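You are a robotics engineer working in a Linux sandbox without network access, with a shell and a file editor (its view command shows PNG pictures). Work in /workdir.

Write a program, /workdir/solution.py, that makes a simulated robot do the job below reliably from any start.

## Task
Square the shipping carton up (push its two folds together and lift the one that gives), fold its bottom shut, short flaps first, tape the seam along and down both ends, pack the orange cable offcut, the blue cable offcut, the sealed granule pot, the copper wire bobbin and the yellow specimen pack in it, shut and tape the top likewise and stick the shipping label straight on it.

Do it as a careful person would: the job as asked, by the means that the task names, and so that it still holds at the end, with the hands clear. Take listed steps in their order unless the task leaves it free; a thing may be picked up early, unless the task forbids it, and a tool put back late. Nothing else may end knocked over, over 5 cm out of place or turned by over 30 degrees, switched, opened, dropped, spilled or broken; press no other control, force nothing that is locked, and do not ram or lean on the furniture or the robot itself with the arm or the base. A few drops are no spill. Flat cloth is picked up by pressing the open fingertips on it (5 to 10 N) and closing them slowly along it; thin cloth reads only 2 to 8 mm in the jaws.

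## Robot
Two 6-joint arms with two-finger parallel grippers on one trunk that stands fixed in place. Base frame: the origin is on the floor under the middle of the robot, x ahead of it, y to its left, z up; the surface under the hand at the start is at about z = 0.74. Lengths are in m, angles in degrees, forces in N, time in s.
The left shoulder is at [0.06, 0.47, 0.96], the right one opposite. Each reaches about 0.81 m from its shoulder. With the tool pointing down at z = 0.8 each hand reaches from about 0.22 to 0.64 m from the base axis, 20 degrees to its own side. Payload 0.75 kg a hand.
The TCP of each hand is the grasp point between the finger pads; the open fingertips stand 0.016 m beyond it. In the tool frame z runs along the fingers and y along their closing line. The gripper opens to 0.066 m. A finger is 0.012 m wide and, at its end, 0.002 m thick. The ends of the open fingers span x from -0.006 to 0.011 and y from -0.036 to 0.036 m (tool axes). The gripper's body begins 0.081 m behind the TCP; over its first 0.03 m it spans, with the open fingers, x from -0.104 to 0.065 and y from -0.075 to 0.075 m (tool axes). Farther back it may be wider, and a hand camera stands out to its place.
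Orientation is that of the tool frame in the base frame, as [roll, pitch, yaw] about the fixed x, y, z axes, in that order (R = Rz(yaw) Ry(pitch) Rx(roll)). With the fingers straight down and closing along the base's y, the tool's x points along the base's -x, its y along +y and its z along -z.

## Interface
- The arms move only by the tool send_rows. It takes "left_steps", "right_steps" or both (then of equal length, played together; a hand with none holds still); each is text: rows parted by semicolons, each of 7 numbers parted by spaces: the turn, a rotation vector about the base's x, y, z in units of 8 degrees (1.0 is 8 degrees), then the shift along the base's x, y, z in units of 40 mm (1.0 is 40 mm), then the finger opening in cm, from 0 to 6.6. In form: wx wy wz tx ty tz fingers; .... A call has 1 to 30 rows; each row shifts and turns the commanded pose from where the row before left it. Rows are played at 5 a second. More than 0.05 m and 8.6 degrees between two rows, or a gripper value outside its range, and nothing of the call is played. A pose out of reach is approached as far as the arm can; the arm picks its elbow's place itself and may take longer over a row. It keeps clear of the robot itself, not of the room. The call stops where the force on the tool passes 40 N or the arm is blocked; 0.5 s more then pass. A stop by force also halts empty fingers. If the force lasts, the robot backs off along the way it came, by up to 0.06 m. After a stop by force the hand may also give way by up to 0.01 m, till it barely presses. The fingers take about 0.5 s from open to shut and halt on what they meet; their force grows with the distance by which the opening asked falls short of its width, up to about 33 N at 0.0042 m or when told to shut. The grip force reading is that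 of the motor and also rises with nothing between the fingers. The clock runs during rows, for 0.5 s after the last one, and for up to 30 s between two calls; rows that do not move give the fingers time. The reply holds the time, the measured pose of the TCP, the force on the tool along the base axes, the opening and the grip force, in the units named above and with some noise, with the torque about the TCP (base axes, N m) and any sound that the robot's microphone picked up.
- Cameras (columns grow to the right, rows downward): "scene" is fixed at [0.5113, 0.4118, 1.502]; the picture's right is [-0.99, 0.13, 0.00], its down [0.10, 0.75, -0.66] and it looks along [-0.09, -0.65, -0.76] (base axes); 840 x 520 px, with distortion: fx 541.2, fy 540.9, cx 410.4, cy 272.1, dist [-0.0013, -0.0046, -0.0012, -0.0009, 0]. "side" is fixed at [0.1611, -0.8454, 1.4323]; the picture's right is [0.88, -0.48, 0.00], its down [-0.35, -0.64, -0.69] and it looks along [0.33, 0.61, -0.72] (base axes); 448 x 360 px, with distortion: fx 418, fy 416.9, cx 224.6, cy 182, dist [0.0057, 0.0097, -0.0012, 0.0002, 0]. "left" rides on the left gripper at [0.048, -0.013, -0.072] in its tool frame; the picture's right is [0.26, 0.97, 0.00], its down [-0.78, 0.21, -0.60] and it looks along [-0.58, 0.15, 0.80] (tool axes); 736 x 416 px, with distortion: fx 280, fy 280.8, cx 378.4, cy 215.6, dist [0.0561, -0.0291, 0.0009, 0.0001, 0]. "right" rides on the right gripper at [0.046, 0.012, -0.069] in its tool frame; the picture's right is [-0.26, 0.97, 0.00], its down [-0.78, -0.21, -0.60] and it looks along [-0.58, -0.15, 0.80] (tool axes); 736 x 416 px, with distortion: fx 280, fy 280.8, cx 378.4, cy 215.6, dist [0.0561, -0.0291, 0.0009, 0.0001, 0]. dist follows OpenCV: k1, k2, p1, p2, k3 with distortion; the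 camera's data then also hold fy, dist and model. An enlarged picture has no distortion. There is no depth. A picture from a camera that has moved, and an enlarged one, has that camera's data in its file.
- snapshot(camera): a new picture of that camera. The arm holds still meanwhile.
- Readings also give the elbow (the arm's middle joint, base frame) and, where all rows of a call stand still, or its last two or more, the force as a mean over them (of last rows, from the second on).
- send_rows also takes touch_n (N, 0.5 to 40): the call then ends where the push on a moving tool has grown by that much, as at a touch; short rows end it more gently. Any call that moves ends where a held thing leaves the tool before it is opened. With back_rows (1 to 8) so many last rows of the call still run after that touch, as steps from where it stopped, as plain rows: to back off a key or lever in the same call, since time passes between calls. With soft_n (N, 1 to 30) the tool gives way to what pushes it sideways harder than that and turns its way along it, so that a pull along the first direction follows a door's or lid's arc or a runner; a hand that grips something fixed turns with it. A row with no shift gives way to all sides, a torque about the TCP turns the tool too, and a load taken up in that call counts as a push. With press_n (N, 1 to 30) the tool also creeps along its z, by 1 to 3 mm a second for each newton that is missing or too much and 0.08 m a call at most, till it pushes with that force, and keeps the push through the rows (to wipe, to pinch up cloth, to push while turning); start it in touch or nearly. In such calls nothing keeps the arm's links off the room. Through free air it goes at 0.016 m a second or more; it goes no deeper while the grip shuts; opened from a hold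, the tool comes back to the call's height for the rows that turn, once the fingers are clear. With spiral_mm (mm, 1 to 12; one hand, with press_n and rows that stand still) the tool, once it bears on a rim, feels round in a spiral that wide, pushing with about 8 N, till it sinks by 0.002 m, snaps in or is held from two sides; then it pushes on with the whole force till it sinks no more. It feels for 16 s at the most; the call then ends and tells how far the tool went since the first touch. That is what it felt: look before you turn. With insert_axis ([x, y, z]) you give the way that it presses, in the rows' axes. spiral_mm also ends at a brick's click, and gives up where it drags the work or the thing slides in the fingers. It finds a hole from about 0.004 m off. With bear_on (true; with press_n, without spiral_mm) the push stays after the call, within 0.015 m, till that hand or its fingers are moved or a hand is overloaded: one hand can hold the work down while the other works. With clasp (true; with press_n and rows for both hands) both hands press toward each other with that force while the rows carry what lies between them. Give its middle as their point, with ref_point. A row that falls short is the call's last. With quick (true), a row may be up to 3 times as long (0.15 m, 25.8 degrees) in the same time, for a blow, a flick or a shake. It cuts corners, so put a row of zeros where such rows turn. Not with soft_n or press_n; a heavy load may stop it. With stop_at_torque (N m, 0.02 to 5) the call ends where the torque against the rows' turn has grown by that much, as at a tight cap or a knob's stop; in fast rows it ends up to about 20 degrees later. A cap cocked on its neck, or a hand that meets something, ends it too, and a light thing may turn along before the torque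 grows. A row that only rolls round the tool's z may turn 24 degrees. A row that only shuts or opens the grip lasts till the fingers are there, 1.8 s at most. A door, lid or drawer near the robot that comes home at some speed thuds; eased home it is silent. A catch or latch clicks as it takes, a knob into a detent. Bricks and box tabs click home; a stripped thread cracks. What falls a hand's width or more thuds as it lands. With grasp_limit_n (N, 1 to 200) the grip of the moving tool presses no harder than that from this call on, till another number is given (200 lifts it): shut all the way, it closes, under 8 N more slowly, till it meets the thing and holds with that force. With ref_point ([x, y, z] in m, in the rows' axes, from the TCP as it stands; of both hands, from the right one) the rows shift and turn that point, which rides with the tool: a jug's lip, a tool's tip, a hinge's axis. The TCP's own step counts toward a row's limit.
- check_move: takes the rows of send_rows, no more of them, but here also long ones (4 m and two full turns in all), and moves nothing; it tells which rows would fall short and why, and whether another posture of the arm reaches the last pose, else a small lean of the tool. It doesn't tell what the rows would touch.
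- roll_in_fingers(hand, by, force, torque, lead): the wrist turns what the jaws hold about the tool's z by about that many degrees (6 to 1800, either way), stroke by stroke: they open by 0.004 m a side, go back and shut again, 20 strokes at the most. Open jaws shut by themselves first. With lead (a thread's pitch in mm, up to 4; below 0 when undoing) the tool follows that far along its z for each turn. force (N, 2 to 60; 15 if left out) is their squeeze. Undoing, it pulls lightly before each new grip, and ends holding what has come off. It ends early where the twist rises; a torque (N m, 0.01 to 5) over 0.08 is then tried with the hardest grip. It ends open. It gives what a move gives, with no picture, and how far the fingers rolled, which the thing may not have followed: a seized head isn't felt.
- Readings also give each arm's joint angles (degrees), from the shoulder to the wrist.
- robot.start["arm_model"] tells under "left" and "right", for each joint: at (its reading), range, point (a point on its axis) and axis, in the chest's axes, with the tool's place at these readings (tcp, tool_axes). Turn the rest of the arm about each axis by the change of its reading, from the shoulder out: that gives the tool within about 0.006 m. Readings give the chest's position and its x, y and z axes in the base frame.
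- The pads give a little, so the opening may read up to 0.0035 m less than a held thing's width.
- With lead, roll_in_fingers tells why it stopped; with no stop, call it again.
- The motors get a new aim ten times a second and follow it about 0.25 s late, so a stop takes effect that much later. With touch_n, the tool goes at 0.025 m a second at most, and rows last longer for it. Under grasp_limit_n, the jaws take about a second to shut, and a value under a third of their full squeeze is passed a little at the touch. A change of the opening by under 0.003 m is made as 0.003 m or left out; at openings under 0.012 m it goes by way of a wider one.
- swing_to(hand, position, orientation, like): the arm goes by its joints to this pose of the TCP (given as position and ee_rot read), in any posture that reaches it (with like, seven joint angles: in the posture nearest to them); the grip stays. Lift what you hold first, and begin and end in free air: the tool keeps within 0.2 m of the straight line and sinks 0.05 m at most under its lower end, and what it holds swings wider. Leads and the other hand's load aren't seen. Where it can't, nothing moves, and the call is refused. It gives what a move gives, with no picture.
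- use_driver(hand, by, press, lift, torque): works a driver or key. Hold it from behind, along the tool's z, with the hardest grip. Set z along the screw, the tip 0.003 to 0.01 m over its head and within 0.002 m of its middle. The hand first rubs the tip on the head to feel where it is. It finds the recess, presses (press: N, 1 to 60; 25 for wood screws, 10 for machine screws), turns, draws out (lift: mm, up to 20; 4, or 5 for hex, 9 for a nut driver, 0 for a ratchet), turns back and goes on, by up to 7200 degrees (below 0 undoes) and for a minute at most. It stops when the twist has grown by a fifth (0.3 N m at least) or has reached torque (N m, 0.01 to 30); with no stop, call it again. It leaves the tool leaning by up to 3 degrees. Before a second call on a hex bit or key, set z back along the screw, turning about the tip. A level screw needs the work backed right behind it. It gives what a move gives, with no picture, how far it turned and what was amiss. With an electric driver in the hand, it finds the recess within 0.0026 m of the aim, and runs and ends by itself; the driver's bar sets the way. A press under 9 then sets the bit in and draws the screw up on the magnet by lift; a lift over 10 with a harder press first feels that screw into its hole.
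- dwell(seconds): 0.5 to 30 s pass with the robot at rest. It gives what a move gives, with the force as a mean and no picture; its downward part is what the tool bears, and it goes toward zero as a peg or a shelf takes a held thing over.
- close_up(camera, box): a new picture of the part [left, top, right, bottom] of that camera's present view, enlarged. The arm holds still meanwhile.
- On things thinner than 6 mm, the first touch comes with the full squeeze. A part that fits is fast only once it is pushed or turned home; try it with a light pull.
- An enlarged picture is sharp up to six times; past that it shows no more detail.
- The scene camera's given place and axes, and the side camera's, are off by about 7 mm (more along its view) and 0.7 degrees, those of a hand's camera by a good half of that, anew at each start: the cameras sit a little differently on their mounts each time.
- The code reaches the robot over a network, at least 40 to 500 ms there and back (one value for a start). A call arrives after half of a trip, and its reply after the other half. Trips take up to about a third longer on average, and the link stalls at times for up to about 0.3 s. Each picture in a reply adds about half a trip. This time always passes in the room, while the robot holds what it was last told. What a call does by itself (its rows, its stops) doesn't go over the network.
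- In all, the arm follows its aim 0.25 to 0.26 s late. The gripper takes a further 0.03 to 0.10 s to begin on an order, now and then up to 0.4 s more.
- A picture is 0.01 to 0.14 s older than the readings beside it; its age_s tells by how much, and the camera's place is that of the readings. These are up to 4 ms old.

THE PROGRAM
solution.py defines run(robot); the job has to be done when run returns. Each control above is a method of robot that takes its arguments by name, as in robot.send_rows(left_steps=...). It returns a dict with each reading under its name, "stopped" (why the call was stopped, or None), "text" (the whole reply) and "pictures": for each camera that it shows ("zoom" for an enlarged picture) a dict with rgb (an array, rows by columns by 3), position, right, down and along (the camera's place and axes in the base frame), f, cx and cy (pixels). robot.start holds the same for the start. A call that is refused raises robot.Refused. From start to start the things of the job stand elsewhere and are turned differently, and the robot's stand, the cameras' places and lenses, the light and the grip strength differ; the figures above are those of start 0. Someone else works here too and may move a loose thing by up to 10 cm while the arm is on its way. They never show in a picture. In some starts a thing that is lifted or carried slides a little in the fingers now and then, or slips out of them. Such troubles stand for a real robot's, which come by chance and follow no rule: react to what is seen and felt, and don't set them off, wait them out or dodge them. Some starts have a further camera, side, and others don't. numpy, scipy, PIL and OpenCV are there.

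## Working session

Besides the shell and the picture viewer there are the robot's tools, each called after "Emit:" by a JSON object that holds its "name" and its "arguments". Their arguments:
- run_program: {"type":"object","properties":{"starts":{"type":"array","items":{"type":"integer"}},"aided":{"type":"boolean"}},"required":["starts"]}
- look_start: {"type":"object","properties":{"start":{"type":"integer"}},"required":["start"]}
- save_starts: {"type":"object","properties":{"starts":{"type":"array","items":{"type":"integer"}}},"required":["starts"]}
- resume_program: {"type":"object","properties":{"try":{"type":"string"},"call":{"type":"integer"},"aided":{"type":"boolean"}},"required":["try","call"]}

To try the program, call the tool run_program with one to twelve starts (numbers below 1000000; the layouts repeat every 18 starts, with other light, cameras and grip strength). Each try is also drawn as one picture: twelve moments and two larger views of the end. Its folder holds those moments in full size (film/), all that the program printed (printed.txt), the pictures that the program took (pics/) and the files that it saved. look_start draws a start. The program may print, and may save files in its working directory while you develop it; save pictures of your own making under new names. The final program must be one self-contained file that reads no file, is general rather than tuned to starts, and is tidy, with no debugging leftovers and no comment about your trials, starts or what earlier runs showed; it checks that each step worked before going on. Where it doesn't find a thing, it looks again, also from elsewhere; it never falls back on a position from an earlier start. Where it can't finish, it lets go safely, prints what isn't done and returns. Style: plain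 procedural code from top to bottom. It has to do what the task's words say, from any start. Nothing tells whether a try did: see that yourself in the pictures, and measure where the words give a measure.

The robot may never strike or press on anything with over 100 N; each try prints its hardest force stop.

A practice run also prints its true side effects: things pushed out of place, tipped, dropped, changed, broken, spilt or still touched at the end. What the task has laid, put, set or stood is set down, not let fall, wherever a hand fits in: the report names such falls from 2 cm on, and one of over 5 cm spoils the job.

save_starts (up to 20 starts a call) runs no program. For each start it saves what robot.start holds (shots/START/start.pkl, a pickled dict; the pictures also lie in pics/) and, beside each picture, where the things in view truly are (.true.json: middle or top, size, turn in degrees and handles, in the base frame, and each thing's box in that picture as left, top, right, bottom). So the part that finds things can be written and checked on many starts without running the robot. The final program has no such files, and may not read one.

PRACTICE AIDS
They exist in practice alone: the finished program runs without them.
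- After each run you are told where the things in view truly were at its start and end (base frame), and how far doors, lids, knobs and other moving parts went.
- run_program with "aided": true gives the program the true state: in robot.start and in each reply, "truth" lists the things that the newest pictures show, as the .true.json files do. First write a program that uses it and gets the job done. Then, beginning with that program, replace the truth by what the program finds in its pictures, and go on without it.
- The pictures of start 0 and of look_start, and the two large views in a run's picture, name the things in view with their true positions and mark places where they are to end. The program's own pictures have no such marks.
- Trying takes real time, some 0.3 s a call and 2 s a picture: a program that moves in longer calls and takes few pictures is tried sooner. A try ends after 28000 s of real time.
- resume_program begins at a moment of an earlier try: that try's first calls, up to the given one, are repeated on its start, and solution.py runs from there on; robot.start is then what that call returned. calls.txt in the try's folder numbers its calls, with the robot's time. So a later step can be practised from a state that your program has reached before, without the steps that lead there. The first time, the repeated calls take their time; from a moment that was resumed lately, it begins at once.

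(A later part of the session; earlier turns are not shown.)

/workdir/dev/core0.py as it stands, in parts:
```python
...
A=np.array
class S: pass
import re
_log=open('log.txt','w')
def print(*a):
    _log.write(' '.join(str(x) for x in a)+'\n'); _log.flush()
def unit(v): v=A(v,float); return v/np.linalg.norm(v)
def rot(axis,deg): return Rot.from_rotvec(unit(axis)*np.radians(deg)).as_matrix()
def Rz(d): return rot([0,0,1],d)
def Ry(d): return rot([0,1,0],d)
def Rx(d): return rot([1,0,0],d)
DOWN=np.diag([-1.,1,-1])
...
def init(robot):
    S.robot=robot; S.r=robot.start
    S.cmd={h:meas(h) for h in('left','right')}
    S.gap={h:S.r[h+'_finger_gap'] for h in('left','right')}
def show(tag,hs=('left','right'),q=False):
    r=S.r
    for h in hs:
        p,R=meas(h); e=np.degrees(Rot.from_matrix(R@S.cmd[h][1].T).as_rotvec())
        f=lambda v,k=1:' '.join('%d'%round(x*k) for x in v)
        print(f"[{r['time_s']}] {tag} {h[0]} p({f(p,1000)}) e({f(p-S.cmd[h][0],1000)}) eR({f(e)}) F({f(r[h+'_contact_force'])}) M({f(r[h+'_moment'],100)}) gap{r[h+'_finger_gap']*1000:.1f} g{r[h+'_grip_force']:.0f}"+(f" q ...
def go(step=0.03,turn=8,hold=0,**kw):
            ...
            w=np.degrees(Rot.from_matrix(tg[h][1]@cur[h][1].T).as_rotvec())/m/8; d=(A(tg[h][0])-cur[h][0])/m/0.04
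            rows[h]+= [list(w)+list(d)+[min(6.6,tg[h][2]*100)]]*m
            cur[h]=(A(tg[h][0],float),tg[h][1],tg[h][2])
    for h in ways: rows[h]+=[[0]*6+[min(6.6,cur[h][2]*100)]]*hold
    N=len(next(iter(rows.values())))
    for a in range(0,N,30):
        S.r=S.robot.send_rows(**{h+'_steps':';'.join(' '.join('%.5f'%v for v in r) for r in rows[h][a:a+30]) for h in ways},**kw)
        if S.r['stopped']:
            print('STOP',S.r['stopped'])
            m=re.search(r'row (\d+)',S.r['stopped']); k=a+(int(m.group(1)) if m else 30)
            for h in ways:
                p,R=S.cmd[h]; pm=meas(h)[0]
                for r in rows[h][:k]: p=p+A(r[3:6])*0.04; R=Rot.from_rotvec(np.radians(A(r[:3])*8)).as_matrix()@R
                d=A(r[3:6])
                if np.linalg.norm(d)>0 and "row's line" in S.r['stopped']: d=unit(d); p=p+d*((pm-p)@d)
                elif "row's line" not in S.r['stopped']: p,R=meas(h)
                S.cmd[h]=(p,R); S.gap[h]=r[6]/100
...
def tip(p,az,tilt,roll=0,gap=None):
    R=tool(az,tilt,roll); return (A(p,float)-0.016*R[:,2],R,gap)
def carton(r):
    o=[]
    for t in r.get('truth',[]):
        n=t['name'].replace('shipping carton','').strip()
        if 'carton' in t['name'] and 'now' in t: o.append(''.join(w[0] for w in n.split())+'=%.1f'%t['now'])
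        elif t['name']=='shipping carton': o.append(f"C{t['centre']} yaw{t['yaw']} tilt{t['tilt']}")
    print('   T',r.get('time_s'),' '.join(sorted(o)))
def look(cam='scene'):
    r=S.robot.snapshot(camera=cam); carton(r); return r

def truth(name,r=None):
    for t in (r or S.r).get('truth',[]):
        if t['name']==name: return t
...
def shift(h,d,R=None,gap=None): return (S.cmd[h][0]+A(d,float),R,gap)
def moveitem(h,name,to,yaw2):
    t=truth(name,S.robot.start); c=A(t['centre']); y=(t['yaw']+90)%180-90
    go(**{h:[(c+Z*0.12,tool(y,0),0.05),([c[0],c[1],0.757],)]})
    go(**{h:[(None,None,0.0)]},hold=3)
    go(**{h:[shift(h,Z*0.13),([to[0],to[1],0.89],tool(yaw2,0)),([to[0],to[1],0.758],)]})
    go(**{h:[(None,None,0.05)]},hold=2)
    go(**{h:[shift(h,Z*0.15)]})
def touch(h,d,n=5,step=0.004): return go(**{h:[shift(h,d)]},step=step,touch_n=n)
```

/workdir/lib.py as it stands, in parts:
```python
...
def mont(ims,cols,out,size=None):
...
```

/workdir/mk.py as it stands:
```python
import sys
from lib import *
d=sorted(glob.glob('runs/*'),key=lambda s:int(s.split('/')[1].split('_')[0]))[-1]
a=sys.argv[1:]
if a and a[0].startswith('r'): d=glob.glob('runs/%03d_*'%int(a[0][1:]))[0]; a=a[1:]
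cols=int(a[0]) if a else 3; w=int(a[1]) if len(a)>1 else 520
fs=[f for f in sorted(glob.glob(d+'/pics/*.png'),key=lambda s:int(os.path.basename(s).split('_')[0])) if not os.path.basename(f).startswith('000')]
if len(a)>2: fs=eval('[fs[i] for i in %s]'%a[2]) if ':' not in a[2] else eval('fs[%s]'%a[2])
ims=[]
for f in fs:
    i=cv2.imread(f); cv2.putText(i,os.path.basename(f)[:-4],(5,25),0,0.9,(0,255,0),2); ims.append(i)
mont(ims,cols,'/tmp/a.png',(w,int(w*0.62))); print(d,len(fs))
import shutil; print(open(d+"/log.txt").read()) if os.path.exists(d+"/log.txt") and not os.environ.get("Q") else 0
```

Emit:
{"name": "run_program", "arguments": {"starts": [12], "aided": true}}

```text
start 12: the program ran to its end; ended at 121 s after 64 calls; force stops 2, the hardest at 40 N; side effects: none; picture: runs/007_start12/film.png
truly, at the start (base frame, m): shipping carton middle [0.41, -0.072, 0.742], turned -80.0 degrees; orange cable offcut middle [0.327, 0.117, 0.754], turned 1.0 degrees; shipping carton inside top [0.366, -0.079, 0.828], turned -80.0 degrees; blue cable offcut middle [0.312, 0.172, 0.752], turned -3.0 degrees; sealed granule pot middle [0.27, 0.345, 0.76], turned 177.0 degrees; copper wire bobbin middle [0.368, 0.313, 0.758], turned 9.0 degrees; yellow specimen pack middle [0.452, 0.335, 0.754], turned 7.0 degrees; shipping label middle [0.462, 0.169, 0.815], turned -96.0 degrees; shipping carton left bottom flap middle [0.316, -0.052, 0.749], turned to 0.0 degrees (shut 90.0, open 0.0); shipping carton left wall middle [0.404, -0.037, 0.749], turned to 2.0 degrees (shut 90.0, open 0.0); shipping carton front bottom flap middle [0.318, -0.088, 0.742], turned to 0.0 degrees (shut 90.0, open 0.0); label feeder middle [0.488, 0.167, 0.777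], turned -96.0 degrees; shipping carton left top flap middle [0.493, -0.022, 0.749], turned to 0.0 degrees (shut 90.0, open 0.0); shipping carton front top flap middle [0.503, -0.056, 0.742], turned to 0.0 degrees (shut 90.0, open 0.0); shipping carton back bottom flap middle [0.346, -0.255, 0.752], turned to 0.0 degrees (shut 90.0, open 0.0); shipping carton back wall middle [0.438, -0.239, 0.752], turned to 178.0 degrees (shut 90.0, open 0.0)
truly, at the end (base frame, m): shipping carton middle [0.418, -0.079, 0.742], turned -82.0 degrees; orange cable offcut middle [0.525, 0.354, 0.754], turned -89.0 degrees; shipping carton inside top [0.373, -0.085, 0.828], turned -82.0 degrees; blue cable offcut middle [0.58, 0.357, 0.752], turned -91.0 degrees; sealed granule pot middle [0.27, 0.345, 0.76], turned 177.0 degrees; copper wire bobbin middle [0.368, 0.313, 0.758], turned 9.0 degrees; yellow specimen pack middle [0.452, 0.335, 0.754], turned 7.0 degrees; shipping label middle [0.462, 0.169, 0.815], turned -96.0 degrees; red tape gun middle [0.501, -0.498, 0.769], turned -1.0 degrees; label feeder middle [0.488, 0.167, 0.777], turned -96.0 degrees; shipping carton left wall middle [0.413, -0.044, 0.749], turned to 2.0 degrees (shut 90.0, open 0.0); shipping carton right wall middle [0.446, -0.283, 0.745], turned to 2.0 degrees (shut 90.0, open 0.0); shipping carton left bottom flap middle [0.324, -0.057, 0.749], turned to 0.0 degrees (shut 90.0, open 0.0); shipping carton left top flap middle [0.502, -0.032, 0.749], turned to 0.0 degrees (shut 90.0, open 0.0); shipping carton right top flap middle [0.535, -0.27, 0.745], turned to -0.0 degrees (shut 90.0, open 0.0); shipping carton back wall middle [0.441, -0.248, 0.752], turned to 178.0 degrees (shut 90.0, open 0.0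)
truly, parts that move: shipping carton left bottom flap turns from 90 (shut) to 0 (open) degrees: 0 at the start, 0 to 0 on the way, 0 at the end; shipping carton left wall turns from 90 (shut) to 0 (open) degrees: 2 at the start, 2 to 2 on the way, 2 at the end; shipping carton front bottom flap turns from 90 (shut) to 0 (open) degrees: 0 at the start, 0 to 0 on the way, 0 at the end; shipping carton left top flap turns from 90 (shut) to 0 (open) degrees: 0 at the start, 0 to 0 on the way, 0 at the end; shipping carton front top flap turns from 90 (shut) to 0 (open) degrees: 0 at the start, 0 to 0 on the way, 0 at the end; shipping carton back bottom flap turns from 90 (shut) to 0 (open) degrees: 0 at the start, 0 to 0 on the way, 0 at the end; shipping carton back wall turns from 90 (shut) to 0 (open) degrees: 178 at the start, 178 to 178 on the way, 178 at the end; shipping carton right top flap turns from 90 (shut) to 0 (open) degrees: -0 at the start, -0 to -0 on the way, -0 at the end
```

```bash
cd /workdir; python3 mk.py | cut -c1-110
```

```text
runs/007_start12 9
   T None C[0.41, -0.072, 0.742] yaw-80.0 tilt0 bbf=0.0 bw=178.0 fbf=0.0 ftf=0.0 lbf=0.0 ltf=0.0 lw=2.0
===== 0 0 0
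STOP stopped in row 6 (left hand): the force on the tool changed by as much as was asked; the commanded pose n
STOP stopped in row 10 (right hand): the force on the tool changed by as much as was asked; the commanded pose
[37.2] down l p(385 64 758) e(-1 1 0) eR(0 1 0) F(2 -2 0) M(7 11 6) gap0.0 g21
[37.2] down r p(469 -376 756) e(5 1 0) eR(1 0 0) F(-2 -1 3) M(4 -14 -2) gap0.0 g22
[39.1] push l p(391 55 761) e(2 8 6) eR(0 1 0) F(-14 22 8) M(-15 -6 3) gap0.0 g22
[39.1] push r p(465 -363 756) e(6 -13 0) eR(0 0 -1) F(-4 -12 1) M(6 -9 0) gap0.0 g22
   T 39.1 C[0.411, -0.072, 0.742] yaw-81.0 tilt0 btf=0.0 bw=178.0 fbf=0.0 lbf=0.0 ltf=0.0 lw=2.0 rtf=-0.0
[40.9] push l p(394 53 761) e(4 14 6) eR(1 1 1) F(-17 31 13) M(-11 -6 3) gap0.0 g22
[40.9] push r p(465 -365 757) e(7 -23 -3) eR(-1 1 -1) F(-3 -20 0) M(10 -22 2) gap0.0 g22
   T 40.9 C[0.413, -0.073, 0.742] yaw-81.0 tilt0 btf=0.0 bw=178.0 fbf=0.0 lbf=0.0 ltf=0.0 lw=2.0 rtf=-0.0
STOP stopped in row 3 (left hand): the force on the tool passed its limit at 40 N (the readings are from after
[42.1] push l p(396 53 761) e(0 0 0) eR(0 0 0) F(2 -2 -1) M(2 7 0) gap9.9 g0
[42.1] push r p(464 -366 757) e(0 0 0) eR(0 0 0) F(-2 -1 0) M(0 -20 4) gap0.0 g22
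   T 42.1 C[0.414, -0.074, 0.742] yaw-81.0 tilt0 btf=0.0 bw=178.0 fbf=0.0 lbf=0.0 ltf=0.0 lw=2.0 rtf=-0.0
   T None C[0.414, -0.074, 0.742] yaw-81.0 tilt0 btf=0.0 bw=178.0 fbf=0.0 lbf=0.0 ltf=0.0 lw=2.0 rtf=-0.0
   T None C[0.414, -0.074, 0.742] yaw-81.0 tilt0 bw=178.0 lbf=0.0 ltf=0.0 lw=2.0 rbf=-0.0 rtf=-0.0 rw=2.0
[44.6] lift r p(462 -366 757) e(-3 0 -10) eR(0 1 0) F(6 1 -5) M(2 -9 -1) gap0.0 g22
   T 44.6 C[0.414, -0.074, 0.742] yaw-82.0 tilt0 bw=178.0 lbf=0.0 ltf=0.0 lw=2.0 rbf=-0.0 rtf=-0.0 rw=2.0
[46.3] lift r p(460 -366 765) e(-4 0 -12) eR(0 1 0) F(4 0 -6) M(8 -22 0) gap0.0 g21
   T 46.3 C[0.414, -0.074, 0.742] yaw-82.0 tilt0 bw=178.0 lbf=0.0 ltf=0.0 lw=2.0 rbf=-0.0 rtf=-0.0 rw=2.0
===== 25 25 0
STOP stopped in row 8 (left hand): the force on the tool changed by as much as was asked; the commanded pose n
STOP stopped in row 5 (right hand): the force on the tool changed by as much as was asked; the commanded pose 
[58.9] down l p(393 65 758) e(-1 -4 0) eR(-1 0 0) F(-3 2 0) M(-10 -18 13) gap0.0 g0
[58.9] down r p(462 -386 769) e(4 2 0) eR(0 -1 -1) F(1 0 -2) M(-10 -17 -3) gap0.0 g22
[60.8] push l p(398 53 760) e(2 1 6) eR(-1 -1 0) F(-9 14 6) M(-6 -5 11) gap0.1 g0
[60.8] push r p(458 -365 768) e(4 -5 -1) eR(0 -1 -1) F(7 -6 1) M(2 16 18) gap0.0 g22
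   T 60.8 C[0.414, -0.073, 0.742] yaw-82.0 tilt0 bw=178.0 lbf=0.0 ltf=0.0 lw=2.0 rbf=-0.0 rtf=-0.0 rw=2.0
[62.5] push l p(402 50 760) e(5 6 5) eR(-1 -1 0) F(-13 22 12) M(-3 -14 15) gap0.3 g1
[62.5] push r p(460 -365 770) e(7 -13 -2) eR(-1 -1 -2) F(8 -12 0) M(-8 17 5) gap0.0 g22
   T 62.5 C[0.418, -0.076, 0.742] yaw-82.0 tilt0 bw=178.0 lbf=0.0 ltf=0.0 lw=2.0 rbf=-0.0 rtf=-0.0 rw=2.0
[64.3] push l p(400 35 761) e(2 -2 6) eR(-1 -1 0) F(-7 9 4) M(-11 -15 12) gap0.0 g0
[64.3] push r p(456 -344 772) e(4 0 -3) eR(0 0 -1) F(6 0 -4) M(-7 -17 6) gap0.0 g22
   T 64.3 C[0.418, -0.09, 0.742] yaw-81.0 tilt0 bbf=0.0 bw=178.0 lbf=0.0 ltf=0.0 lw=2.0 rbf=-0.0 rtf=-0.0 rw=2
[66.0] push l p(402 26 762) e(3 -3 7) eR(-1 -1 0) F(-8 10 5) M(-13 -17 11) gap0.0 g0
[66.0] push r p(453 -336 773) e(2 1 -6) eR(0 0 -1) F(7 1 -5) M(-6 -8 1) gap0.0 g22
   T 66.0 C[0.42, -0.098, 0.742] yaw-81.0 tilt0 bbf=0.0 btf=0.0 bw=178.0 ltf=0.0 lw=2.0 rbf=-0.0 rtf=-0.0 rw=2
   T None C[0.42, -0.098, 0.742] yaw-81.0 tilt0 bbf=0.0 btf=0.0 bw=178.0 ltf=0.0 lw=2.0 rbf=-0.0 rtf=-0.0 rw=2
   T None C[0.42, -0.098, 0.742] yaw-81.0 tilt0 bbf=0.0 btf=0.0 bw=178.0 lbf=0.0 ltf=0.0 lw=2.0 rtf=-0.0 rw=2.
[68.4] lift r p(452 -335 780) e(1 1 -8) eR(0 0 -1) F(6 0 -6) M(-1 -20 -17) gap0.0 g22
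   T 68.4 C[0.42, -0.098, 0.742] yaw-81.0 tilt0 bbf=0.0 btf=0.0 bw=178.0 lbf=0.0 ltf=0.0 lw=2.0 rtf=-0.0 rw=2.
[70.2] lift r p(451 -335 790) e(0 1 -9) eR(0 1 -1) F(1 0 -6) M(-3 -19 -14) gap0.0 g22
   T 70.2 C[0.42, -0.099, 0.742] yaw-81.0 tilt0 bbf=0.0 btf=0.0 bw=178.0 lbf=0.0 ltf=0.0 lw=2.0 rtf=-0.0 rw=2.
===== 35 35 90
STOP stopped in row 5 (left hand): the force on the tool changed by as much as was asked; the commanded pose n
STOP stopped in row 4 (right hand): the force on the tool changed by as much as was asked; the commanded pose 
[83.7] down l p(400 39 770) e(2 -8 0) eR(1 -1 1) F(2 -1 2) M(19 14 -3) gap0.0 g0
[83.7] down r p(479 -408 776) e(9 4 0) eR(-2 -1 1) F(0 1 1) M(-18 -29 -10) gap0.0 g22
[85.6] push l p(402 28 773) e(2 -4 7) eR(1 -1 3) F(-16 15 10) M(42 -52 97) gap0.0 g0
[85.6] push r p(476 -386 773) e(10 -2 -2) eR(-2 0 0) F(9 -4 2) M(-32 4 13) gap0.0 g22
   T 85.6 C[0.42, -0.097, 0.742] yaw-81.0 tilt0 btf=0.0 bw=178.0 lbf=0.0 ltf=0.0 lw=2.0 rtf=-0.0 rw=2.0
[87.3] push l p(404 18 772) e(4 -6 6) eR(1 -2 1) F(-7 8 3) M(-8 -13 13) gap0.0 g0
[87.3] push r p(473 -377 774) e(9 0 -5) eR(-2 0 0) F(10 -3 -2) M(-17 10 13) gap0.0 g22
   T 87.3 C[0.42, -0.097, 0.742] yaw-81.0 tilt0 btf=0.0 bw=178.0 lbf=0.0 ltf=0.0 lw=2.0 rtf=-0.0 rw=2.0
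[89.0] push l p(407 10 772) e(5 -5 5) eR(1 -2 2) F(-7 9 4) M(-8 -15 14) gap0.0 g0
[89.0] push r p(469 -368 774) e(6 0 -8) eR(-2 1 0) F(9 -2 -3) M(-25 4 8) gap0.0 g22
   T 89.0 C[0.42, -0.097, 0.742] yaw-81.0 tilt0 btf=0.0 bw=178.0 lbf=0.0 ltf=0.0 lw=2.0 rtf=-0.0 rw=2.0
[90.8] push l p(408 2 771) e(5 -6 5) eR(1 -2 2) F(-7 9 4) M(-8 -16 13) gap0.0 g0
[90.8] push r p(467 -359 775) e(5 2 -9) eR(-2 1 1) F(10 -1 -6) M(5 14 18) gap0.0 g22
   T 90.8 C[0.42, -0.097, 0.742] yaw-81.0 tilt0 btf=0.0 bw=178.0 lbf=0.0 ltf=0.0 lw=2.0 rtf=-0.0 rw=2.0
   T None C[0.42, -0.097, 0.742] yaw-81.0 tilt0 btf=0.0 bw=178.0 lbf=0.0 ltf=0.0 lw=2.0 rtf=-0.0 rw=2.0
   T None C[0.42, -0.097, 0.742] yaw-81.0 tilt0 bw=178.0 lbf=0.0 ltf=0.0 lw=2.0 rbf=-0.0 rtf=-0.0 rw=2.0
[93.2] lift r p(468 -358 784) e(6 3 -10) eR(-2 1 0) F(8 -1 -6) M(-7 -17 -14) gap0.0 g22
   T 93.2 C[0.42, -0.097, 0.742] yaw-81.0 tilt0 bw=178.0 lbf=0.0 ltf=0.0 lw=2.0 rbf=-0.0 rtf=-0.0 rw=2.0
[95.0] lift r p(468 -358 795) e(6 3 -10) eR(-2 1 0) F(7 1 -6) M(-5 -17 -15) gap0.0 g22
   T 95.0 C[0.42, -0.097, 0.742] yaw-81.0 tilt0 bw=178.0 lbf=0.0 ltf=0.0 lw=2.0 rbf=-0.0 rtf=-0.0 rw=2.0
===== 20 20 90
STOP stopped in row 9 (left hand): the force on the tool changed by as much as was asked; the commanded pose n
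STOP stopped in row 7 (right hand): the force on the tool changed by as much as was asked; the commanded pose 
[107.8] down l p(399 59 755) e(6 -10 0) eR(1 -2 1) F(-1 0 2) M(1 7 0) gap0.1 g0
[107.8] down r p(474 -381 760) e(10 2 0) eR(-2 0 1) F(0 -1 -2) M(-1 -11 -5) gap0.0 g21
[109.8] push l p(404 52 757) e(8 -1 5) eR(1 -2 1) F(-14 23 10) M(-15 -16 13) gap0.0 g0
[109.8] push r p(474 -369 759) e(14 -13 0) eR(-3 -1 0) F(9 -11 2) M(6 29 12) gap0.0 g21
   T 109.8 C[0.418, -0.077, 0.742] yaw-81.0 tilt0 bw=178.0 lbf=0.0 ltf=0.0 lw=2.0 rbf=-0.0 rtf=-0.0 rw=2.0
STOP stopped in row 5 (left hand): the force on the tool passed its limit at 40 N (the readings are from after
[111.4] push l p(405 51 757) e(0 0 0) eR(0 0 0) F(1 -2 4) M(11 -26 27) gap0.0 g0
[111.4] push r p(474 -371 759) e(0 0 0) eR(0 0 0) F(0 -2 2) M(4 -2 1) gap0.0 g22
   T 111.4 C[0.419, -0.079, 0.742] yaw-82.0 tilt0 bw=178.0 lbf=0.0 ltf=0.0 lw=2.0 rbf=-0.0 rtf=-0.0 rw=2.0
   T None C[0.419, -0.079, 0.742] yaw-82.0 tilt0 bw=178.0 lbf=0.0 ltf=0.0 lw=2.0 rbf=-0.0 rtf=-0.0 rw=2.0
   T None C[0.419, -0.079, 0.742] yaw-81.0 tilt0 bw=178.0 lbf=0.0 ltf=0.0 lw=2.0 rbf=-0.0 rtf=-0.0 rw=2.0
[113.9] lift r p(470 -372 760) e(-4 -1 -10) eR(0 1 0) F(2 -1 -6) M(0 -23 -9) gap0.0 g22
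   T 113.9 C[0.418, -0.079, 0.742] yaw-82.0 tilt0 bw=178.0 lbf=0.0 ltf=0.0 lw=2.0 rbf=-0.0 rtf=-0.0 rw=2.0
[115.6] lift r p(469 -372 766) e(-5 -1 -13) eR(0 2 0) F(2 -1 -7) M(-5 -22 -9) gap0.0 g22
   T 115.6 C[0.417, -0.079, 0.744] yaw-82.0 tilt1 bw=178.0 lbf=0.0 ltf=0.0 lw=2.0 rbf=-0.0 rtf=-0.0 rw=2.0
```

View /tmp/a.png

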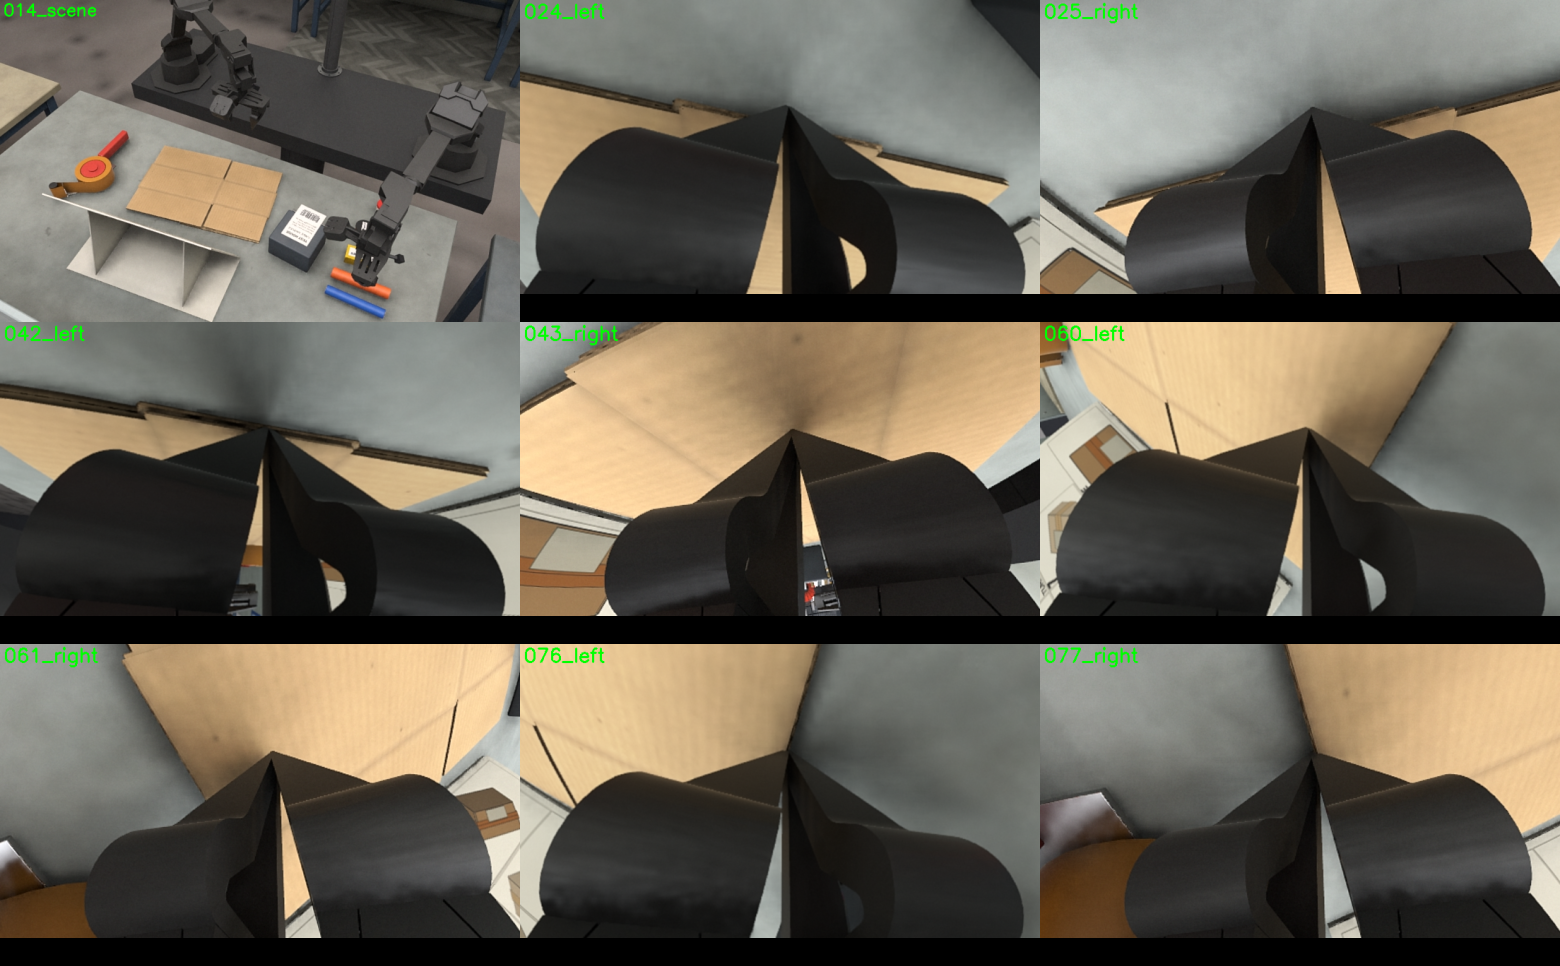

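```bash
cd /workdir; python3 - <<'EOF'
s=open('dev/core0.py').read()
s=s.replace("print('STOP',S.r['stopped'])","print('STOP',S.r['stopped'][11:].replace('the force on the tool','F').replace(' changed by as much as was asked',' touch').split(';')[0][:110])")
s=s.replace("""    S.gap={h:S.r[h+'_finger_gap'] for h in('left','right')}
""","""    S.gap={h:S.r[h+'_finger_gap'] for h in('left','right')}; S.mem={}; S.hist={}
    if S.r['time_s']>0:
        for f in sorted(glob.glob('/workdir/runs/*/state.pkl'),reverse=True):
            hist=pickle.load(open(f,'rb')); k=key()
            if k in hist: S.cmd,S.gap,S.mem=hist[k]; print('resumed',f); break
        else: print('NO STATE')
import glob,pickle,copy
def key(): return (S.r['time_s'],tuple(S.r['left_position']),tuple(S.r['right_position']))
def mark(tag=''):
    S.r=S.robot.dwell(seconds=0.5)
    S.hist[key()]=copy.deepcopy((S.cmd,S.gap,S.mem)); pickle.dump(S.hist,open('state.pkl','wb')); print('MARK',tag,'t=',S.r['time_s'])
""")
a=s.index('def carton(r)'); b=s.index('def look(')
s=s[:a]+'''def carton(r=None,tag=''):
    r=r or S.r; o={}
    for t in r.get('truth',[]):
        n=t['name'].replace('shipping carton','').strip()
        if 'carton' in t['name'] and 'now' in t:
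            k=''.join(w[0] for w in n.split()); v=t['now']
            if k=='bw': v=180-v
            if k[1]=='w': k='W'
            o[k[:2]]='%s=%.0f'%(k[:2],v)
        elif t['name']=='shipping carton': o['A']="C(%d %d %d) yaw%d tilt%d"%(*[round(1000*x) for x in t['centre']],t['yaw'],t['tilt'])
    print('   T',tag,' '.join(o[k] for k in sorted(o,key=lambda k:k[::-1]) if not o[k].endswith(('=0','=-0'))))
'''+s[b:]
open('dev/core0.py','w').write(s)
s=open('mk.py').read()
s=s.replace('import shutil; print(open(d+"/log.txt").read()) if os.path.exists(d+"/log.txt") and not os.environ.get("Q") else 0','''
import re
if os.path.exists(d+"/log.txt") and not os.environ.get("Q"):
    calls={l.split()[1]:l.split()[0] for l in open(d+'/calls.txt') if len(l.split())>3 and l.split()[3]=='dwell'}
    for l in open(d+"/log.txt"):
        l=l.rstrip()
        if l.startswith('MARK'): l+=' call '+str(calls.get(l.split()[-1]))
        print(l)
''').replace("mont(ims,cols,'/tmp/a.png',(w,int(w*0.62)));","mont(ims,cols,'/tmp/a.png',(w,int(w*0.62))) if ims else 0;")
open('mk.py','w').write(s)
EOF
cat > dev/e4.py <<'EOF'
def cframe():
    t=truth('shipping carton',S.robot.dwell(seconds=0.5)); c=A(t['centre']); c[2]=0.74; a=t['yaw']; return c,a,Rz(a)[:,0],Rz(a)[:,1]
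def run(robot):
    init(robot)
    moveitem('left','orange cable offcut',(0.53,0.36),-90)
    moveitem('left','blue cable offcut',(0.58,0.36),-90)
    look(); mark('cleared')
    c,a,e,u=cframe()
    pin=c+e*0.085-u*0.125; pr=c+e*0.305-u*0.03
    go(left=[tip(pin+Z*0.12,a+20,30,0,0),tip(pin+Z*0.03,a+20,30)],right=[tip(pr+Z*0.12,a+180,8,0,0),tip(pr+Z*0.015,a+180,8)])
    touch('right',-Z*0.04)
    go(left=[shift('left',-Z*0.045)],step=0.005); show('pin'); look('left')
    go(right=[shift('right',-e*0.034+Z*0.003)],step=0.004); show('push',['right']); carton()
    for k in range(5):
        go(right=[shift('right',Z*0.012-e*0.0015*k)],step=0.003); show('lift',['right']); carton()
    look()
    go(right=[shift('right',-Z*0.02+e*0.04)],step=0.005); carton(tag='right off')
    go(left=[shift('left',Z*0.1)],right=[shift('right',Z*0.1)],step=0.01); look(); mark('pried')
EOF
cat dev/core0.py dev/e4.py > solution.py
```

```text
(no output)
```

Emit:
{"name": "run_program", "arguments": {"starts": [12], "aided": true}}

```text
start 12: the program ran to its end; ended at 59 s after 28 calls; force stops 0; side effects: none; picture: runs/008_start12/film.png
truly, at the start (base frame, m): shipping carton middle [0.41, -0.072, 0.742], turned -80.0 degrees; orange cable offcut middle [0.327, 0.117, 0.754], turned 1.0 degrees; shipping carton inside top [0.366, -0.079, 0.828], turned -80.0 degrees; blue cable offcut middle [0.312, 0.172, 0.752], turned -3.0 degrees; sealed granule pot middle [0.27, 0.345, 0.76], turned 177.0 degrees; copper wire bobbin middle [0.368, 0.313, 0.758], turned 9.0 degrees; yellow specimen pack middle [0.452, 0.335, 0.754], turned 7.0 degrees; shipping label middle [0.462, 0.169, 0.815], turned -96.0 degrees; shipping carton left bottom flap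 middle [0.316, -0.052, 0.749], turned to 0.0 degrees (shut 90.0, open 0.0); shipping carton left wall middle [0.404, -0.037, 0.749], turned to 2.0 degrees (shut 90.0, open 0.0); shipping carton front bottom flap middle [0.318, -0.088, 0.742], turned to 0.0 degrees (shut 90.0, open 0.0); label feeder middle [0.488, 0.167, 0.777], turned -96.0 degrees; shipping carton left top flap middle [0.493, -0.022, 0.749], turned to 0.0 degrees (shut 90.0, open 0.0); shipping carton front top flap middle [0.503, -0.056, 0.742], turned to 0.0 degrees (shut 90.0, open 0.0); shipping carton back bottom flap middle [0.346, -0.255, 0.752], turned to 0.0 degrees (shut 90.0, open 0.0); shipping carton back wall middle [0.438, -0.239, 0.752], turned to 178.0 degrees (shut 90.0, open 0.0)
truly, at the end (base frame, m): shipping carton middle [0.39, -0.046, 0.742], turned -73.0 degrees; orange cable offcut middle [0.525, 0.354, 0.754], turned -89.0 degrees; shipping carton inside top [0.348, -0.059, 0.829], turned -73.0 degrees; blue cable offcut middle [0.58, 0.357, 0.752], turned -91.0 degrees; sealed granule pot middle [0.27, 0.345, 0.76], turned 177.0 degrees; copper wire bobbin middle [0.368, 0.313, 0.758], turned 9.0 degrees; yellow specimen pack middle [0.452, 0.335, 0.754], turned 7.0 degrees; shipping label middle [0.462, 0.169, 0.815], turned -96.0 degrees; shipping carton back bottom flap middle [0.351, -0.236, 0.751], turned to 0.7 degrees (shut 90.0, open 0.0); shipping carton front bottom flap middle [0.3, -0.074, 0.743], turned to 1.1 degrees (shut 90.0, open 0.0); shipping carton right bottom flap middle [0.365, -0.269, 0.745], turned to -0.3 degrees (shut 90.0, open 0.0); shipping carton left bottom flap middle [0.294, -0.039, 0.749], turned to -0.8 degrees (shut 90.0, open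 0.0); shipping carton back wall middle [0.44, -0.208, 0.752], turned to 178.0 degrees (shut 90.0, open 0.0); shipping carton right wall middle [0.451, -0.242, 0.745], turned to 2.0 degrees (shut 90.0, open 0.0); shipping carton left wall middle [0.38, -0.013, 0.749], turned to 2.0 degrees (shut 90.0, open 0.0); red tape gun middle [0.5, -0.496, 0.769], turned 0.0 degrees
truly, parts that move: shipping carton left bottom flap turns from 90 (shut) to 0 (open) degrees: 0 at the start, -0.9 to 0 on the way, -0.8 at the end; shipping carton left wall turns from 90 (shut) to 0 (open) degrees: 2 at the start, 2 to 2 on the way, 2 at the end; shipping carton front bottom flap turns from 90 (shut) to 0 (open) degrees: 0 at the start, 0 to 1.2 on the way, 1.1 at the end; shipping carton left top flap turns from 90 (shut) to 0 (open) degrees: 0 at the start, 0 to 0 on the way, 0 at the end; shipping carton front top flap turns from 90 (shut) to 0 (open) degrees: 0 at the start, 0 to 0 on the way, 0 at the end; shipping carton back bottom flap turns from 90 (shut) to 0 (open) degrees: 0 at the start, 0 to 3.1 on the way, 0.7 at the end; shipping carton back wall turns from 90 (shut) to 0 (open) degrees: 178 at the start, 178 to 178 on the way, 178 at the end; shipping carton right top flap turns from 90 (shut) to 0 (open) degrees: -0 at the start, -0.1 to -0 on the way, -0.1 at the end
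```

```bash
cd /workdir; python3 mk.py 3 520 1: | cut -c1-110
```

```text
runs/008_start12 3
   T  C(410 -72 742) yaw-80 tilt0 W=2
MARK cleared t= 28.4 call 12
STOP row 9 (right hand): F touch
[40.4] pin l p(300 -178 769) e(2 -7 30) eR(-3 -1 0) F(-7 18 15) M(23 13 5) gap0.0 g22
[40.4] pin r p(433 -379 757) e(-1 0 0) eR(1 1 0) F(0 -1 0) M(5 4 -4) gap0.0 g22
   T  C(411 -76 742) yaw-80 tilt0 W=2 bb=1
[43.3] push r p(435 -366 758) e(7 -20 -2) eR(0 0 -1) F(9 -16 -1) M(-4 17 6) gap0.0 g22
   T  C(400 -68 742) yaw-76 tilt0 W=2 bb=1
[44.8] lift r p(432 -362 765) e(4 -16 -7) eR(0 1 -1) F(11 -11 -6) M(4 -29 -6) gap0.0 g22
   T  C(396 -65 745) yaw-76 tilt2 W=2 bb=3 fb=1 lb=-1
[46.6] lift r p(430 -362 774) e(3 -17 -10) eR(0 1 -1) F(10 -12 -8) M(4 -30 -5) gap0.0 g22
   T  C(394 -65 758) yaw-76 tilt7 W=2 bb=3 fb=1 lb=-1
[48.3] lift r p(429 -360 787) e(2 -18 -10) eR(-1 1 -1) F(8 -12 -7) M(3 -30 -9) gap0.0 g22
   T  C(389 -63 777) yaw-75 tilt15 W=2 bb=3 fb=1 lb=-1
[50.0] lift r p(428 -354 798) e(2 -16 -10) eR(-1 2 -1) F(6 -11 -5) M(3 -28 -6) gap0.0 g22
   T  C(380 -58 795) yaw-73 tilt23 W=2 bb=3 fb=1 lb=-1
[51.8] lift r p(426 -345 810) e(1 -14 -10) eR(0 2 -1) F(5 -10 -4) M(3 -30 -3) gap0.0 g22
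   T  C(366 -52 816) yaw-71 tilt33 W=2 bb=3 fb=1 lb=-1
   T  C(365 -52 816) yaw-71 tilt33 W=2 bb=3 fb=1 lb=-1
   T right off C(382 -46 779) yaw-71 tilt16 W=2 bb=2 fb=1 lb=-1
   T  C(390 -46 742) yaw-73 tilt0 W=2 bb=1 fb=1 lb=-1
MARK pried t= 59.0 call 28
```

View /tmp/a.png

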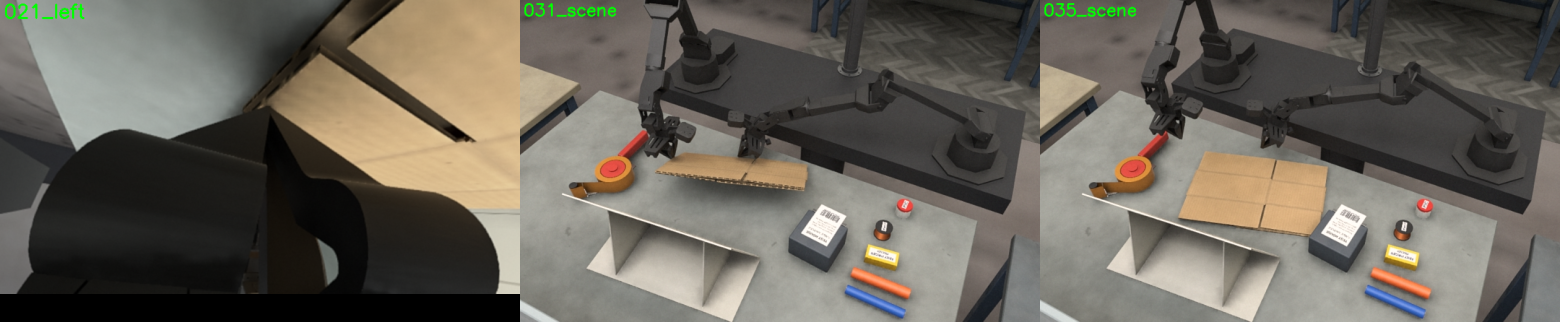

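```bash
cd /workdir; cat >> dev/core0.py <<'EOF'
def cframe():
    t=truth('shipping carton',S.robot.dwell(seconds=0.5)); c=A(t['centre']); c[2]=0.74; a=t['yaw']; return c,a,Rz(a)[:,0],Rz(a)[:,1]
def wall():
    for t in S.r.get('truth',[]):
        if t['name'].endswith(('left wall','right wall')): return t['now']
        if t['name'].endswith('back wall'): return 180-t['now']
EOF
cat > dev/e5.py <<'EOF'
def run(robot):
    init(robot)
    moveitem('left','orange cable offcut',(0.55,0.25),-90)
    moveitem('left','blue cable offcut',(0.60,0.25),-90)
    look(); mark('cleared')
    for tl,rl,tr_,rr in((42,-90,12,90),(42,-90,15,0),(20,0,15,0),(45,-90,30,90)):
        c,a,e,u=cframe()
        pl=c-e*0.137; pr=c+e*0.305; print('=====',tl,rl,tr_,rr)
        go(left=[tip(pl+Z*0.1,a,tl,rl,0),tip(pl+Z*0.015,a,tl,rl)],right=[tip(pr+Z*0.1,a+180,tr_,rr,0),tip(pr+Z*0.015,a+180,tr_,rr)])
        for h in('left','right'): touch(h,-Z*0.04)
        show('down')
        go(left=[shift('left',e*0.018-Z*0.014)],right=[shift('right',-e*0.034+Z*0.004)],step=0.004); show('push'); print(wall())
        for k in range(5):
            go(right=[shift('right',(-e*0.006 if k<3 else 0)+Z*0.005)],step=0.002); show('push',['right']); carton(tag=wall())
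            if S.r['stopped'] or wall()>6: break
        show('end',['left']); look('left'); look('right')
        if wall()>6: mark('gave'); return
        go(right=[shift('right',-Z*0.02)],step=0.005)
        go(left=[shift('left',-e*0.03+Z*0.02),shift('left',-e*0.03+Z*0.1)],right=[shift('right',e*0.05),shift('right',e*0.05+Z*0.1)],step=0.01)
EOF
cat dev/core0.py dev/e5.py > solution.py
```

```text
(no output)
```

Emit:
{"name": "run_program", "arguments": {"starts": [4], "aided": true}}

```text
start 4: the program ran to its end; ended at 105 s after 51 calls; force stops 0; side effects: ship carton is still touched; ship carton right is still touched; ship carton left is still touched; ship carton back is still touched; picture: runs/009_start4/film.png
truly, at the start (base frame, m): shipping carton middle [0.389, -0.189, 0.742], turned -69.0 degrees; orange cable offcut middle [0.416, 0.021, 0.754], turned 178.0 degrees; shipping carton inside top [0.347, -0.205, 0.828], turned -69.0 degrees; blue cable offcut middle [0.347, 0.099, 0.752], turned -3.0 degrees; sealed granule pot middle [0.447, 0.284, 0.76], turned -5.0 degrees; copper wire bobbin middle [0.384, 0.203, 0.758], turned -173.0 degrees; yellow specimen pack middle [0.263, 0.245, 0.754], turned 167.0 degrees; shipping label middle [0.552, 0.039, 0.815], turned -86.0 degrees; shipping carton left wall middle [0.376, -0.156, 0.749], turned to 2.0 degrees (shut 90.0, open 0.0); shipping carton left bottom flap middle [0.292, -0.188, 0.749], turned to 0.0 degrees (shut 90.0, open 0.0); shipping carton front bottom flap middle [0.301, -0.223, 0.742], turned to 0.0 degrees (shut 90.0, open 0.0); shipping carton left top flap middle [0.46, -0.124, 0.749], turned to 0.0 degrees (shut 90.0, open 0.0); shipping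 carton front top flap middle [0.477, -0.155, 0.742], turned to 0.0 degrees (shut 90.0, open 0.0); shipping carton back wall middle [0.45, -0.347, 0.752], turned to 178.0 degrees (shut 90.0, open 0.0); shipping carton back bottom flap middle [0.362, -0.381, 0.752], turned to 0.0 degrees (shut 90.0, open 0.0); label feeder middle [0.578, 0.041, 0.777], turned -86.0 degrees
truly, at the end (base frame, m): shipping carton middle [0.361, -0.13, 0.742], turned -69.0 degrees; orange cable offcut middle [0.548, 0.246, 0.754], turned 90.0 degrees; shipping carton inside top [0.32, -0.146, 0.829], turned -69.0 degrees; blue cable offcut middle [0.276, 0.145, 0.751], turned -1.0 degrees; sealed granule pot middle [0.447, 0.284, 0.76], turned -5.0 degrees; copper wire bobbin middle [0.384, 0.203, 0.758], turned -173.0 degrees; yellow specimen pack middle [0.263, 0.245, 0.754], turned 167.0 degrees; shipping label middle [0.552, 0.039, 0.815], turned -86.0 degrees; shipping carton left wall middle [0.348, -0.096, 0.757], turned to 7.3 degrees (shut 90.0, open 0.0); shipping carton right wall middle [0.435, -0.321, 0.752], turned to 7.3 degrees (shut 90.0, open 0.0); shipping carton right top flap middle [0.518, -0.288, 0.752], turned to 0.2 degrees (shut 90.0, open 0.0); shipping carton back wall middle [0.422, -0.287, 0.767], turned to 172.7 degrees (shut 90.0, open 0.0); shipping carton left bottom flap middle [0.264, -0.128, 0.757], turned to 0.2 degrees (shut 90.0, open 0.0); shipping carton left top flap middle [0.432, -0.064, 0.757], turned to 0.0 degrees (shut 90.0, open 0.0); shipping carton right bottom flap middle [0.351, -0.353, 0.752], turned to 0.3 degrees (shut 90.0, open 0.0); shipping carton back top flap middle [0.509, -0.254, 0.767], turned to 0.1 degrees (shut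 90.0, open 0.0)
truly, parts that move: shipping carton left wall turns from 90 (shut) to 0 (open) degrees: 2 at the start, 2 to 7.3 on the way, 7.3 at the end; shipping carton left bottom flap turns from 90 (shut) to 0 (open) degrees: 0 at the start, 0 to 0.2 on the way, 0.2 at the end; shipping carton front bottom flap turns from 90 (shut) to 0 (open) degrees: 0 at the start, 0 to 0.1 on the way, 0.1 at the end; shipping carton left top flap turns from 90 (shut) to 0 (open) degrees: 0 at the start, 0 to 0.1 on the way, 0 at the end; shipping carton front top flap turns from 90 (shut) to 0 (open) degrees: 0 at the start, 0 to 0.3 on the way, 0.3 at the end; shipping carton back wall turns from 90 (shut) to 0 (open) degrees: 178 at the start, 172.7 to 178 on the way, 172.7 at the end; shipping carton back bottom flap turns from 90 (shut) to 0 (open) degrees: 0 at the start, 0 to 0 on the way, 0 at the end; shipping carton right bottom flap turns from 90 (shut) to 0 (open) degrees: -0 at the start, -0 to 0.3 on the way, 0.3 at the end
```

```bash
cd /workdir; python3 mk.py 4 400 1: | cut -c1-110 | grep -v STOP.*touch
```

```text
runs/009_start4 6
   T  C(389 -189 742) yaw-69 tilt0 W=2
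MARK cleared t= 30.8 call 12
===== 42 -90 12 90
[41.4] down l p(333 -47 754) e(-3 4 -1) eR(1 0 1) F(0 0 0) M(-5 19 -22) gap0.0 g26
[41.4] down r p(502 -476 756) e(3 1 0) eR(1 -1 0) F(0 0 3) M(-11 -4 1) gap0.0 g25
[44.0] push l p(341 -64 752) e(-2 4 12) eR(0 -1 1) F(-10 18 19) M(0 15 -13) gap0.0 g26
[44.0] push r p(494 -460 756) e(6 -15 -4) eR(0 -1 -1) F(13 -13 -3) M(10 24 3) gap0.0 g26
2.0
[45.6] push r p(491 -461 761) e(6 -22 -4) eR(0 -1 -1) F(16 -17 -4) M(10 28 8) gap0.0 g25
   T 2.0 C(388 -185 743) yaw-70 tilt1 W=2
[47.2] push r p(491 -461 765) e(8 -27 -5) eR(-1 -2 -1) F(15 -19 -3) M(10 -3 10) gap0.0 g26
   T 2.0 C(387 -184 744) yaw-70 tilt1 W=2
[48.9] push r p(492 -461 772) e(11 -32 -3) eR(-1 -2 -2) F(15 -23 -3) M(2 -6 10) gap0.0 g25
   T 2.0 C(388 -184 746) yaw-70 tilt2 W=2
[50.3] push r p(491 -460 777) e(10 -32 -3) eR(-1 -2 -2) F(13 -23 -3) M(2 -37 9) gap0.0 g26
   T 2.0 C(388 -184 748) yaw-70 tilt3 W=2
[51.7] push r p(491 -460 781) e(10 -32 -4) eR(-1 -2 -1) F(9 -22 -3) M(-1 -35 6) gap0.0 g26
   T 2.0 C(387 -184 749) yaw-70 tilt3 W=2
[51.7] end l p(342 -65 752) e(-1 3 12) eR(0 -1 1) F(-12 24 23) M(7 7 4) gap0.0 g26
   T  C(387 -184 749) yaw-70 tilt3 W=2
   T  C(387 -184 749) yaw-70 tilt3 W=2
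===== 42 -90 15 0
[67.9] down l p(320 -17 756) e(-3 4 0) eR(1 0 1) F(1 0 -1) M(-16 4 -11) gap0.0 g26
[67.9] down r p(475 -456 758) e(11 -1 0) eR(2 0 0) F(0 -1 1) M(-9 -25 -4) gap0.0 g26
[70.5] push l p(328 -35 756) e(-1 3 13) eR(0 -1 1) F(-7 18 19) M(-17 21 -23) gap0.0 g26
[70.5] push r p(464 -434 758) e(10 -11 -4) eR(2 1 -1) F(9 -10 -3) M(5 15 -1) gap0.0 g26
2.0
[72.1] push r p(464 -434 760) e(12 -17 -7) eR(1 1 -2) F(12 -13 -5) M(-5 -5 -9) gap0.0 g26
   T 2.0 C(367 -154 742) yaw-72 tilt0 W=2
[73.7] push r p(464 -434 766) e(13 -23 -6) eR(1 0 -2) F(13 -15 -5) M(-7 -14 -10) gap0.0 g25
   T 2.0 C(367 -154 744) yaw-73 tilt1 W=2
[75.4] push r p(464 -433 772) e(15 -28 -5) eR(1 0 -2) F(14 -20 -4) M(-4 -7 -5) gap0.0 g26
   T 2.0 C(367 -154 746) yaw-72 tilt2 W=2
[76.8] push r p(464 -433 776) e(15 -27 -6) eR(1 0 -2) F(13 -19 -5) M(-17 -40 -16) gap0.0 g26
   T 2.0 C(367 -154 747) yaw-72 tilt3 W=2
[78.2] push r p(464 -433 781) e(15 -27 -6) eR(1 0 -2) F(12 -18 -5) M(-17 -39 -20) gap0.0 g26
   T 2.0 C(367 -154 749) yaw-72 tilt3 W=2
[78.2] end l p(328 -36 755) e(-1 2 13) eR(0 -1 1) F(-9 22 20) M(-1 26 -9) gap0.0 g26
   T  C(367 -154 749) yaw-72 tilt3 W=2
   T  C(367 -154 749) yaw-73 tilt3 W=2
===== 20 0 15 0
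[94.7] down l p(307 7 756) e(-2 0 0) eR(-1 1 0) F(0 0 0) M(5 -2 -2) gap0.0 g26
[94.7] down r p(486 -417 758) e(15 -3 0) eR(2 -1 0) F(4 0 5) M(-5 -8 -10) gap0.0 g26
[97.3] push l p(316 -8 756) e(0 2 14) eR(-1 0 0) F(-13 27 22) M(1 -3 7) gap0.0 g26
[97.3] push r p(478 -402 758) e(20 -19 -4) eR(1 -1 -1) F(14 -11 -3) M(7 23 -2) gap0.0 g26
2.0
[99.0] push r p(477 -403 760) e(21 -25 -7) eR(0 -1 -2) F(15 -15 -4) M(8 19 -3) gap0.0 g26
   T 2.1 C(360 -130 743) yaw-69 tilt0 W=2
[100.6] push r p(479 -402 766) e(25 -30 -6) eR(0 -2 -2) F(15 -19 -4) M(-3 -15 -8) gap0.0 g26
   T 4.9 C(361 -130 742) yaw-69 tilt0 W=5
[102.2] push r p(480 -400 772) e(28 -34 -5) eR(0 -2 -3) F(16 -21 -4) M(-4 -34 -11) gap0.0 g26
   T 7.0 C(361 -130 742) yaw-69 tilt0 W=7
[102.2] end l p(316 -8 756) e(0 2 14) eR(-1 0 0) F(-11 26 23) M(3 -2 7) gap0.0 g26
   T  C(361 -130 742) yaw-69 tilt0 W=7
   T  C(361 -130 742) yaw-69 tilt0 W=7
MARK gave t= 104.5 call 51
```

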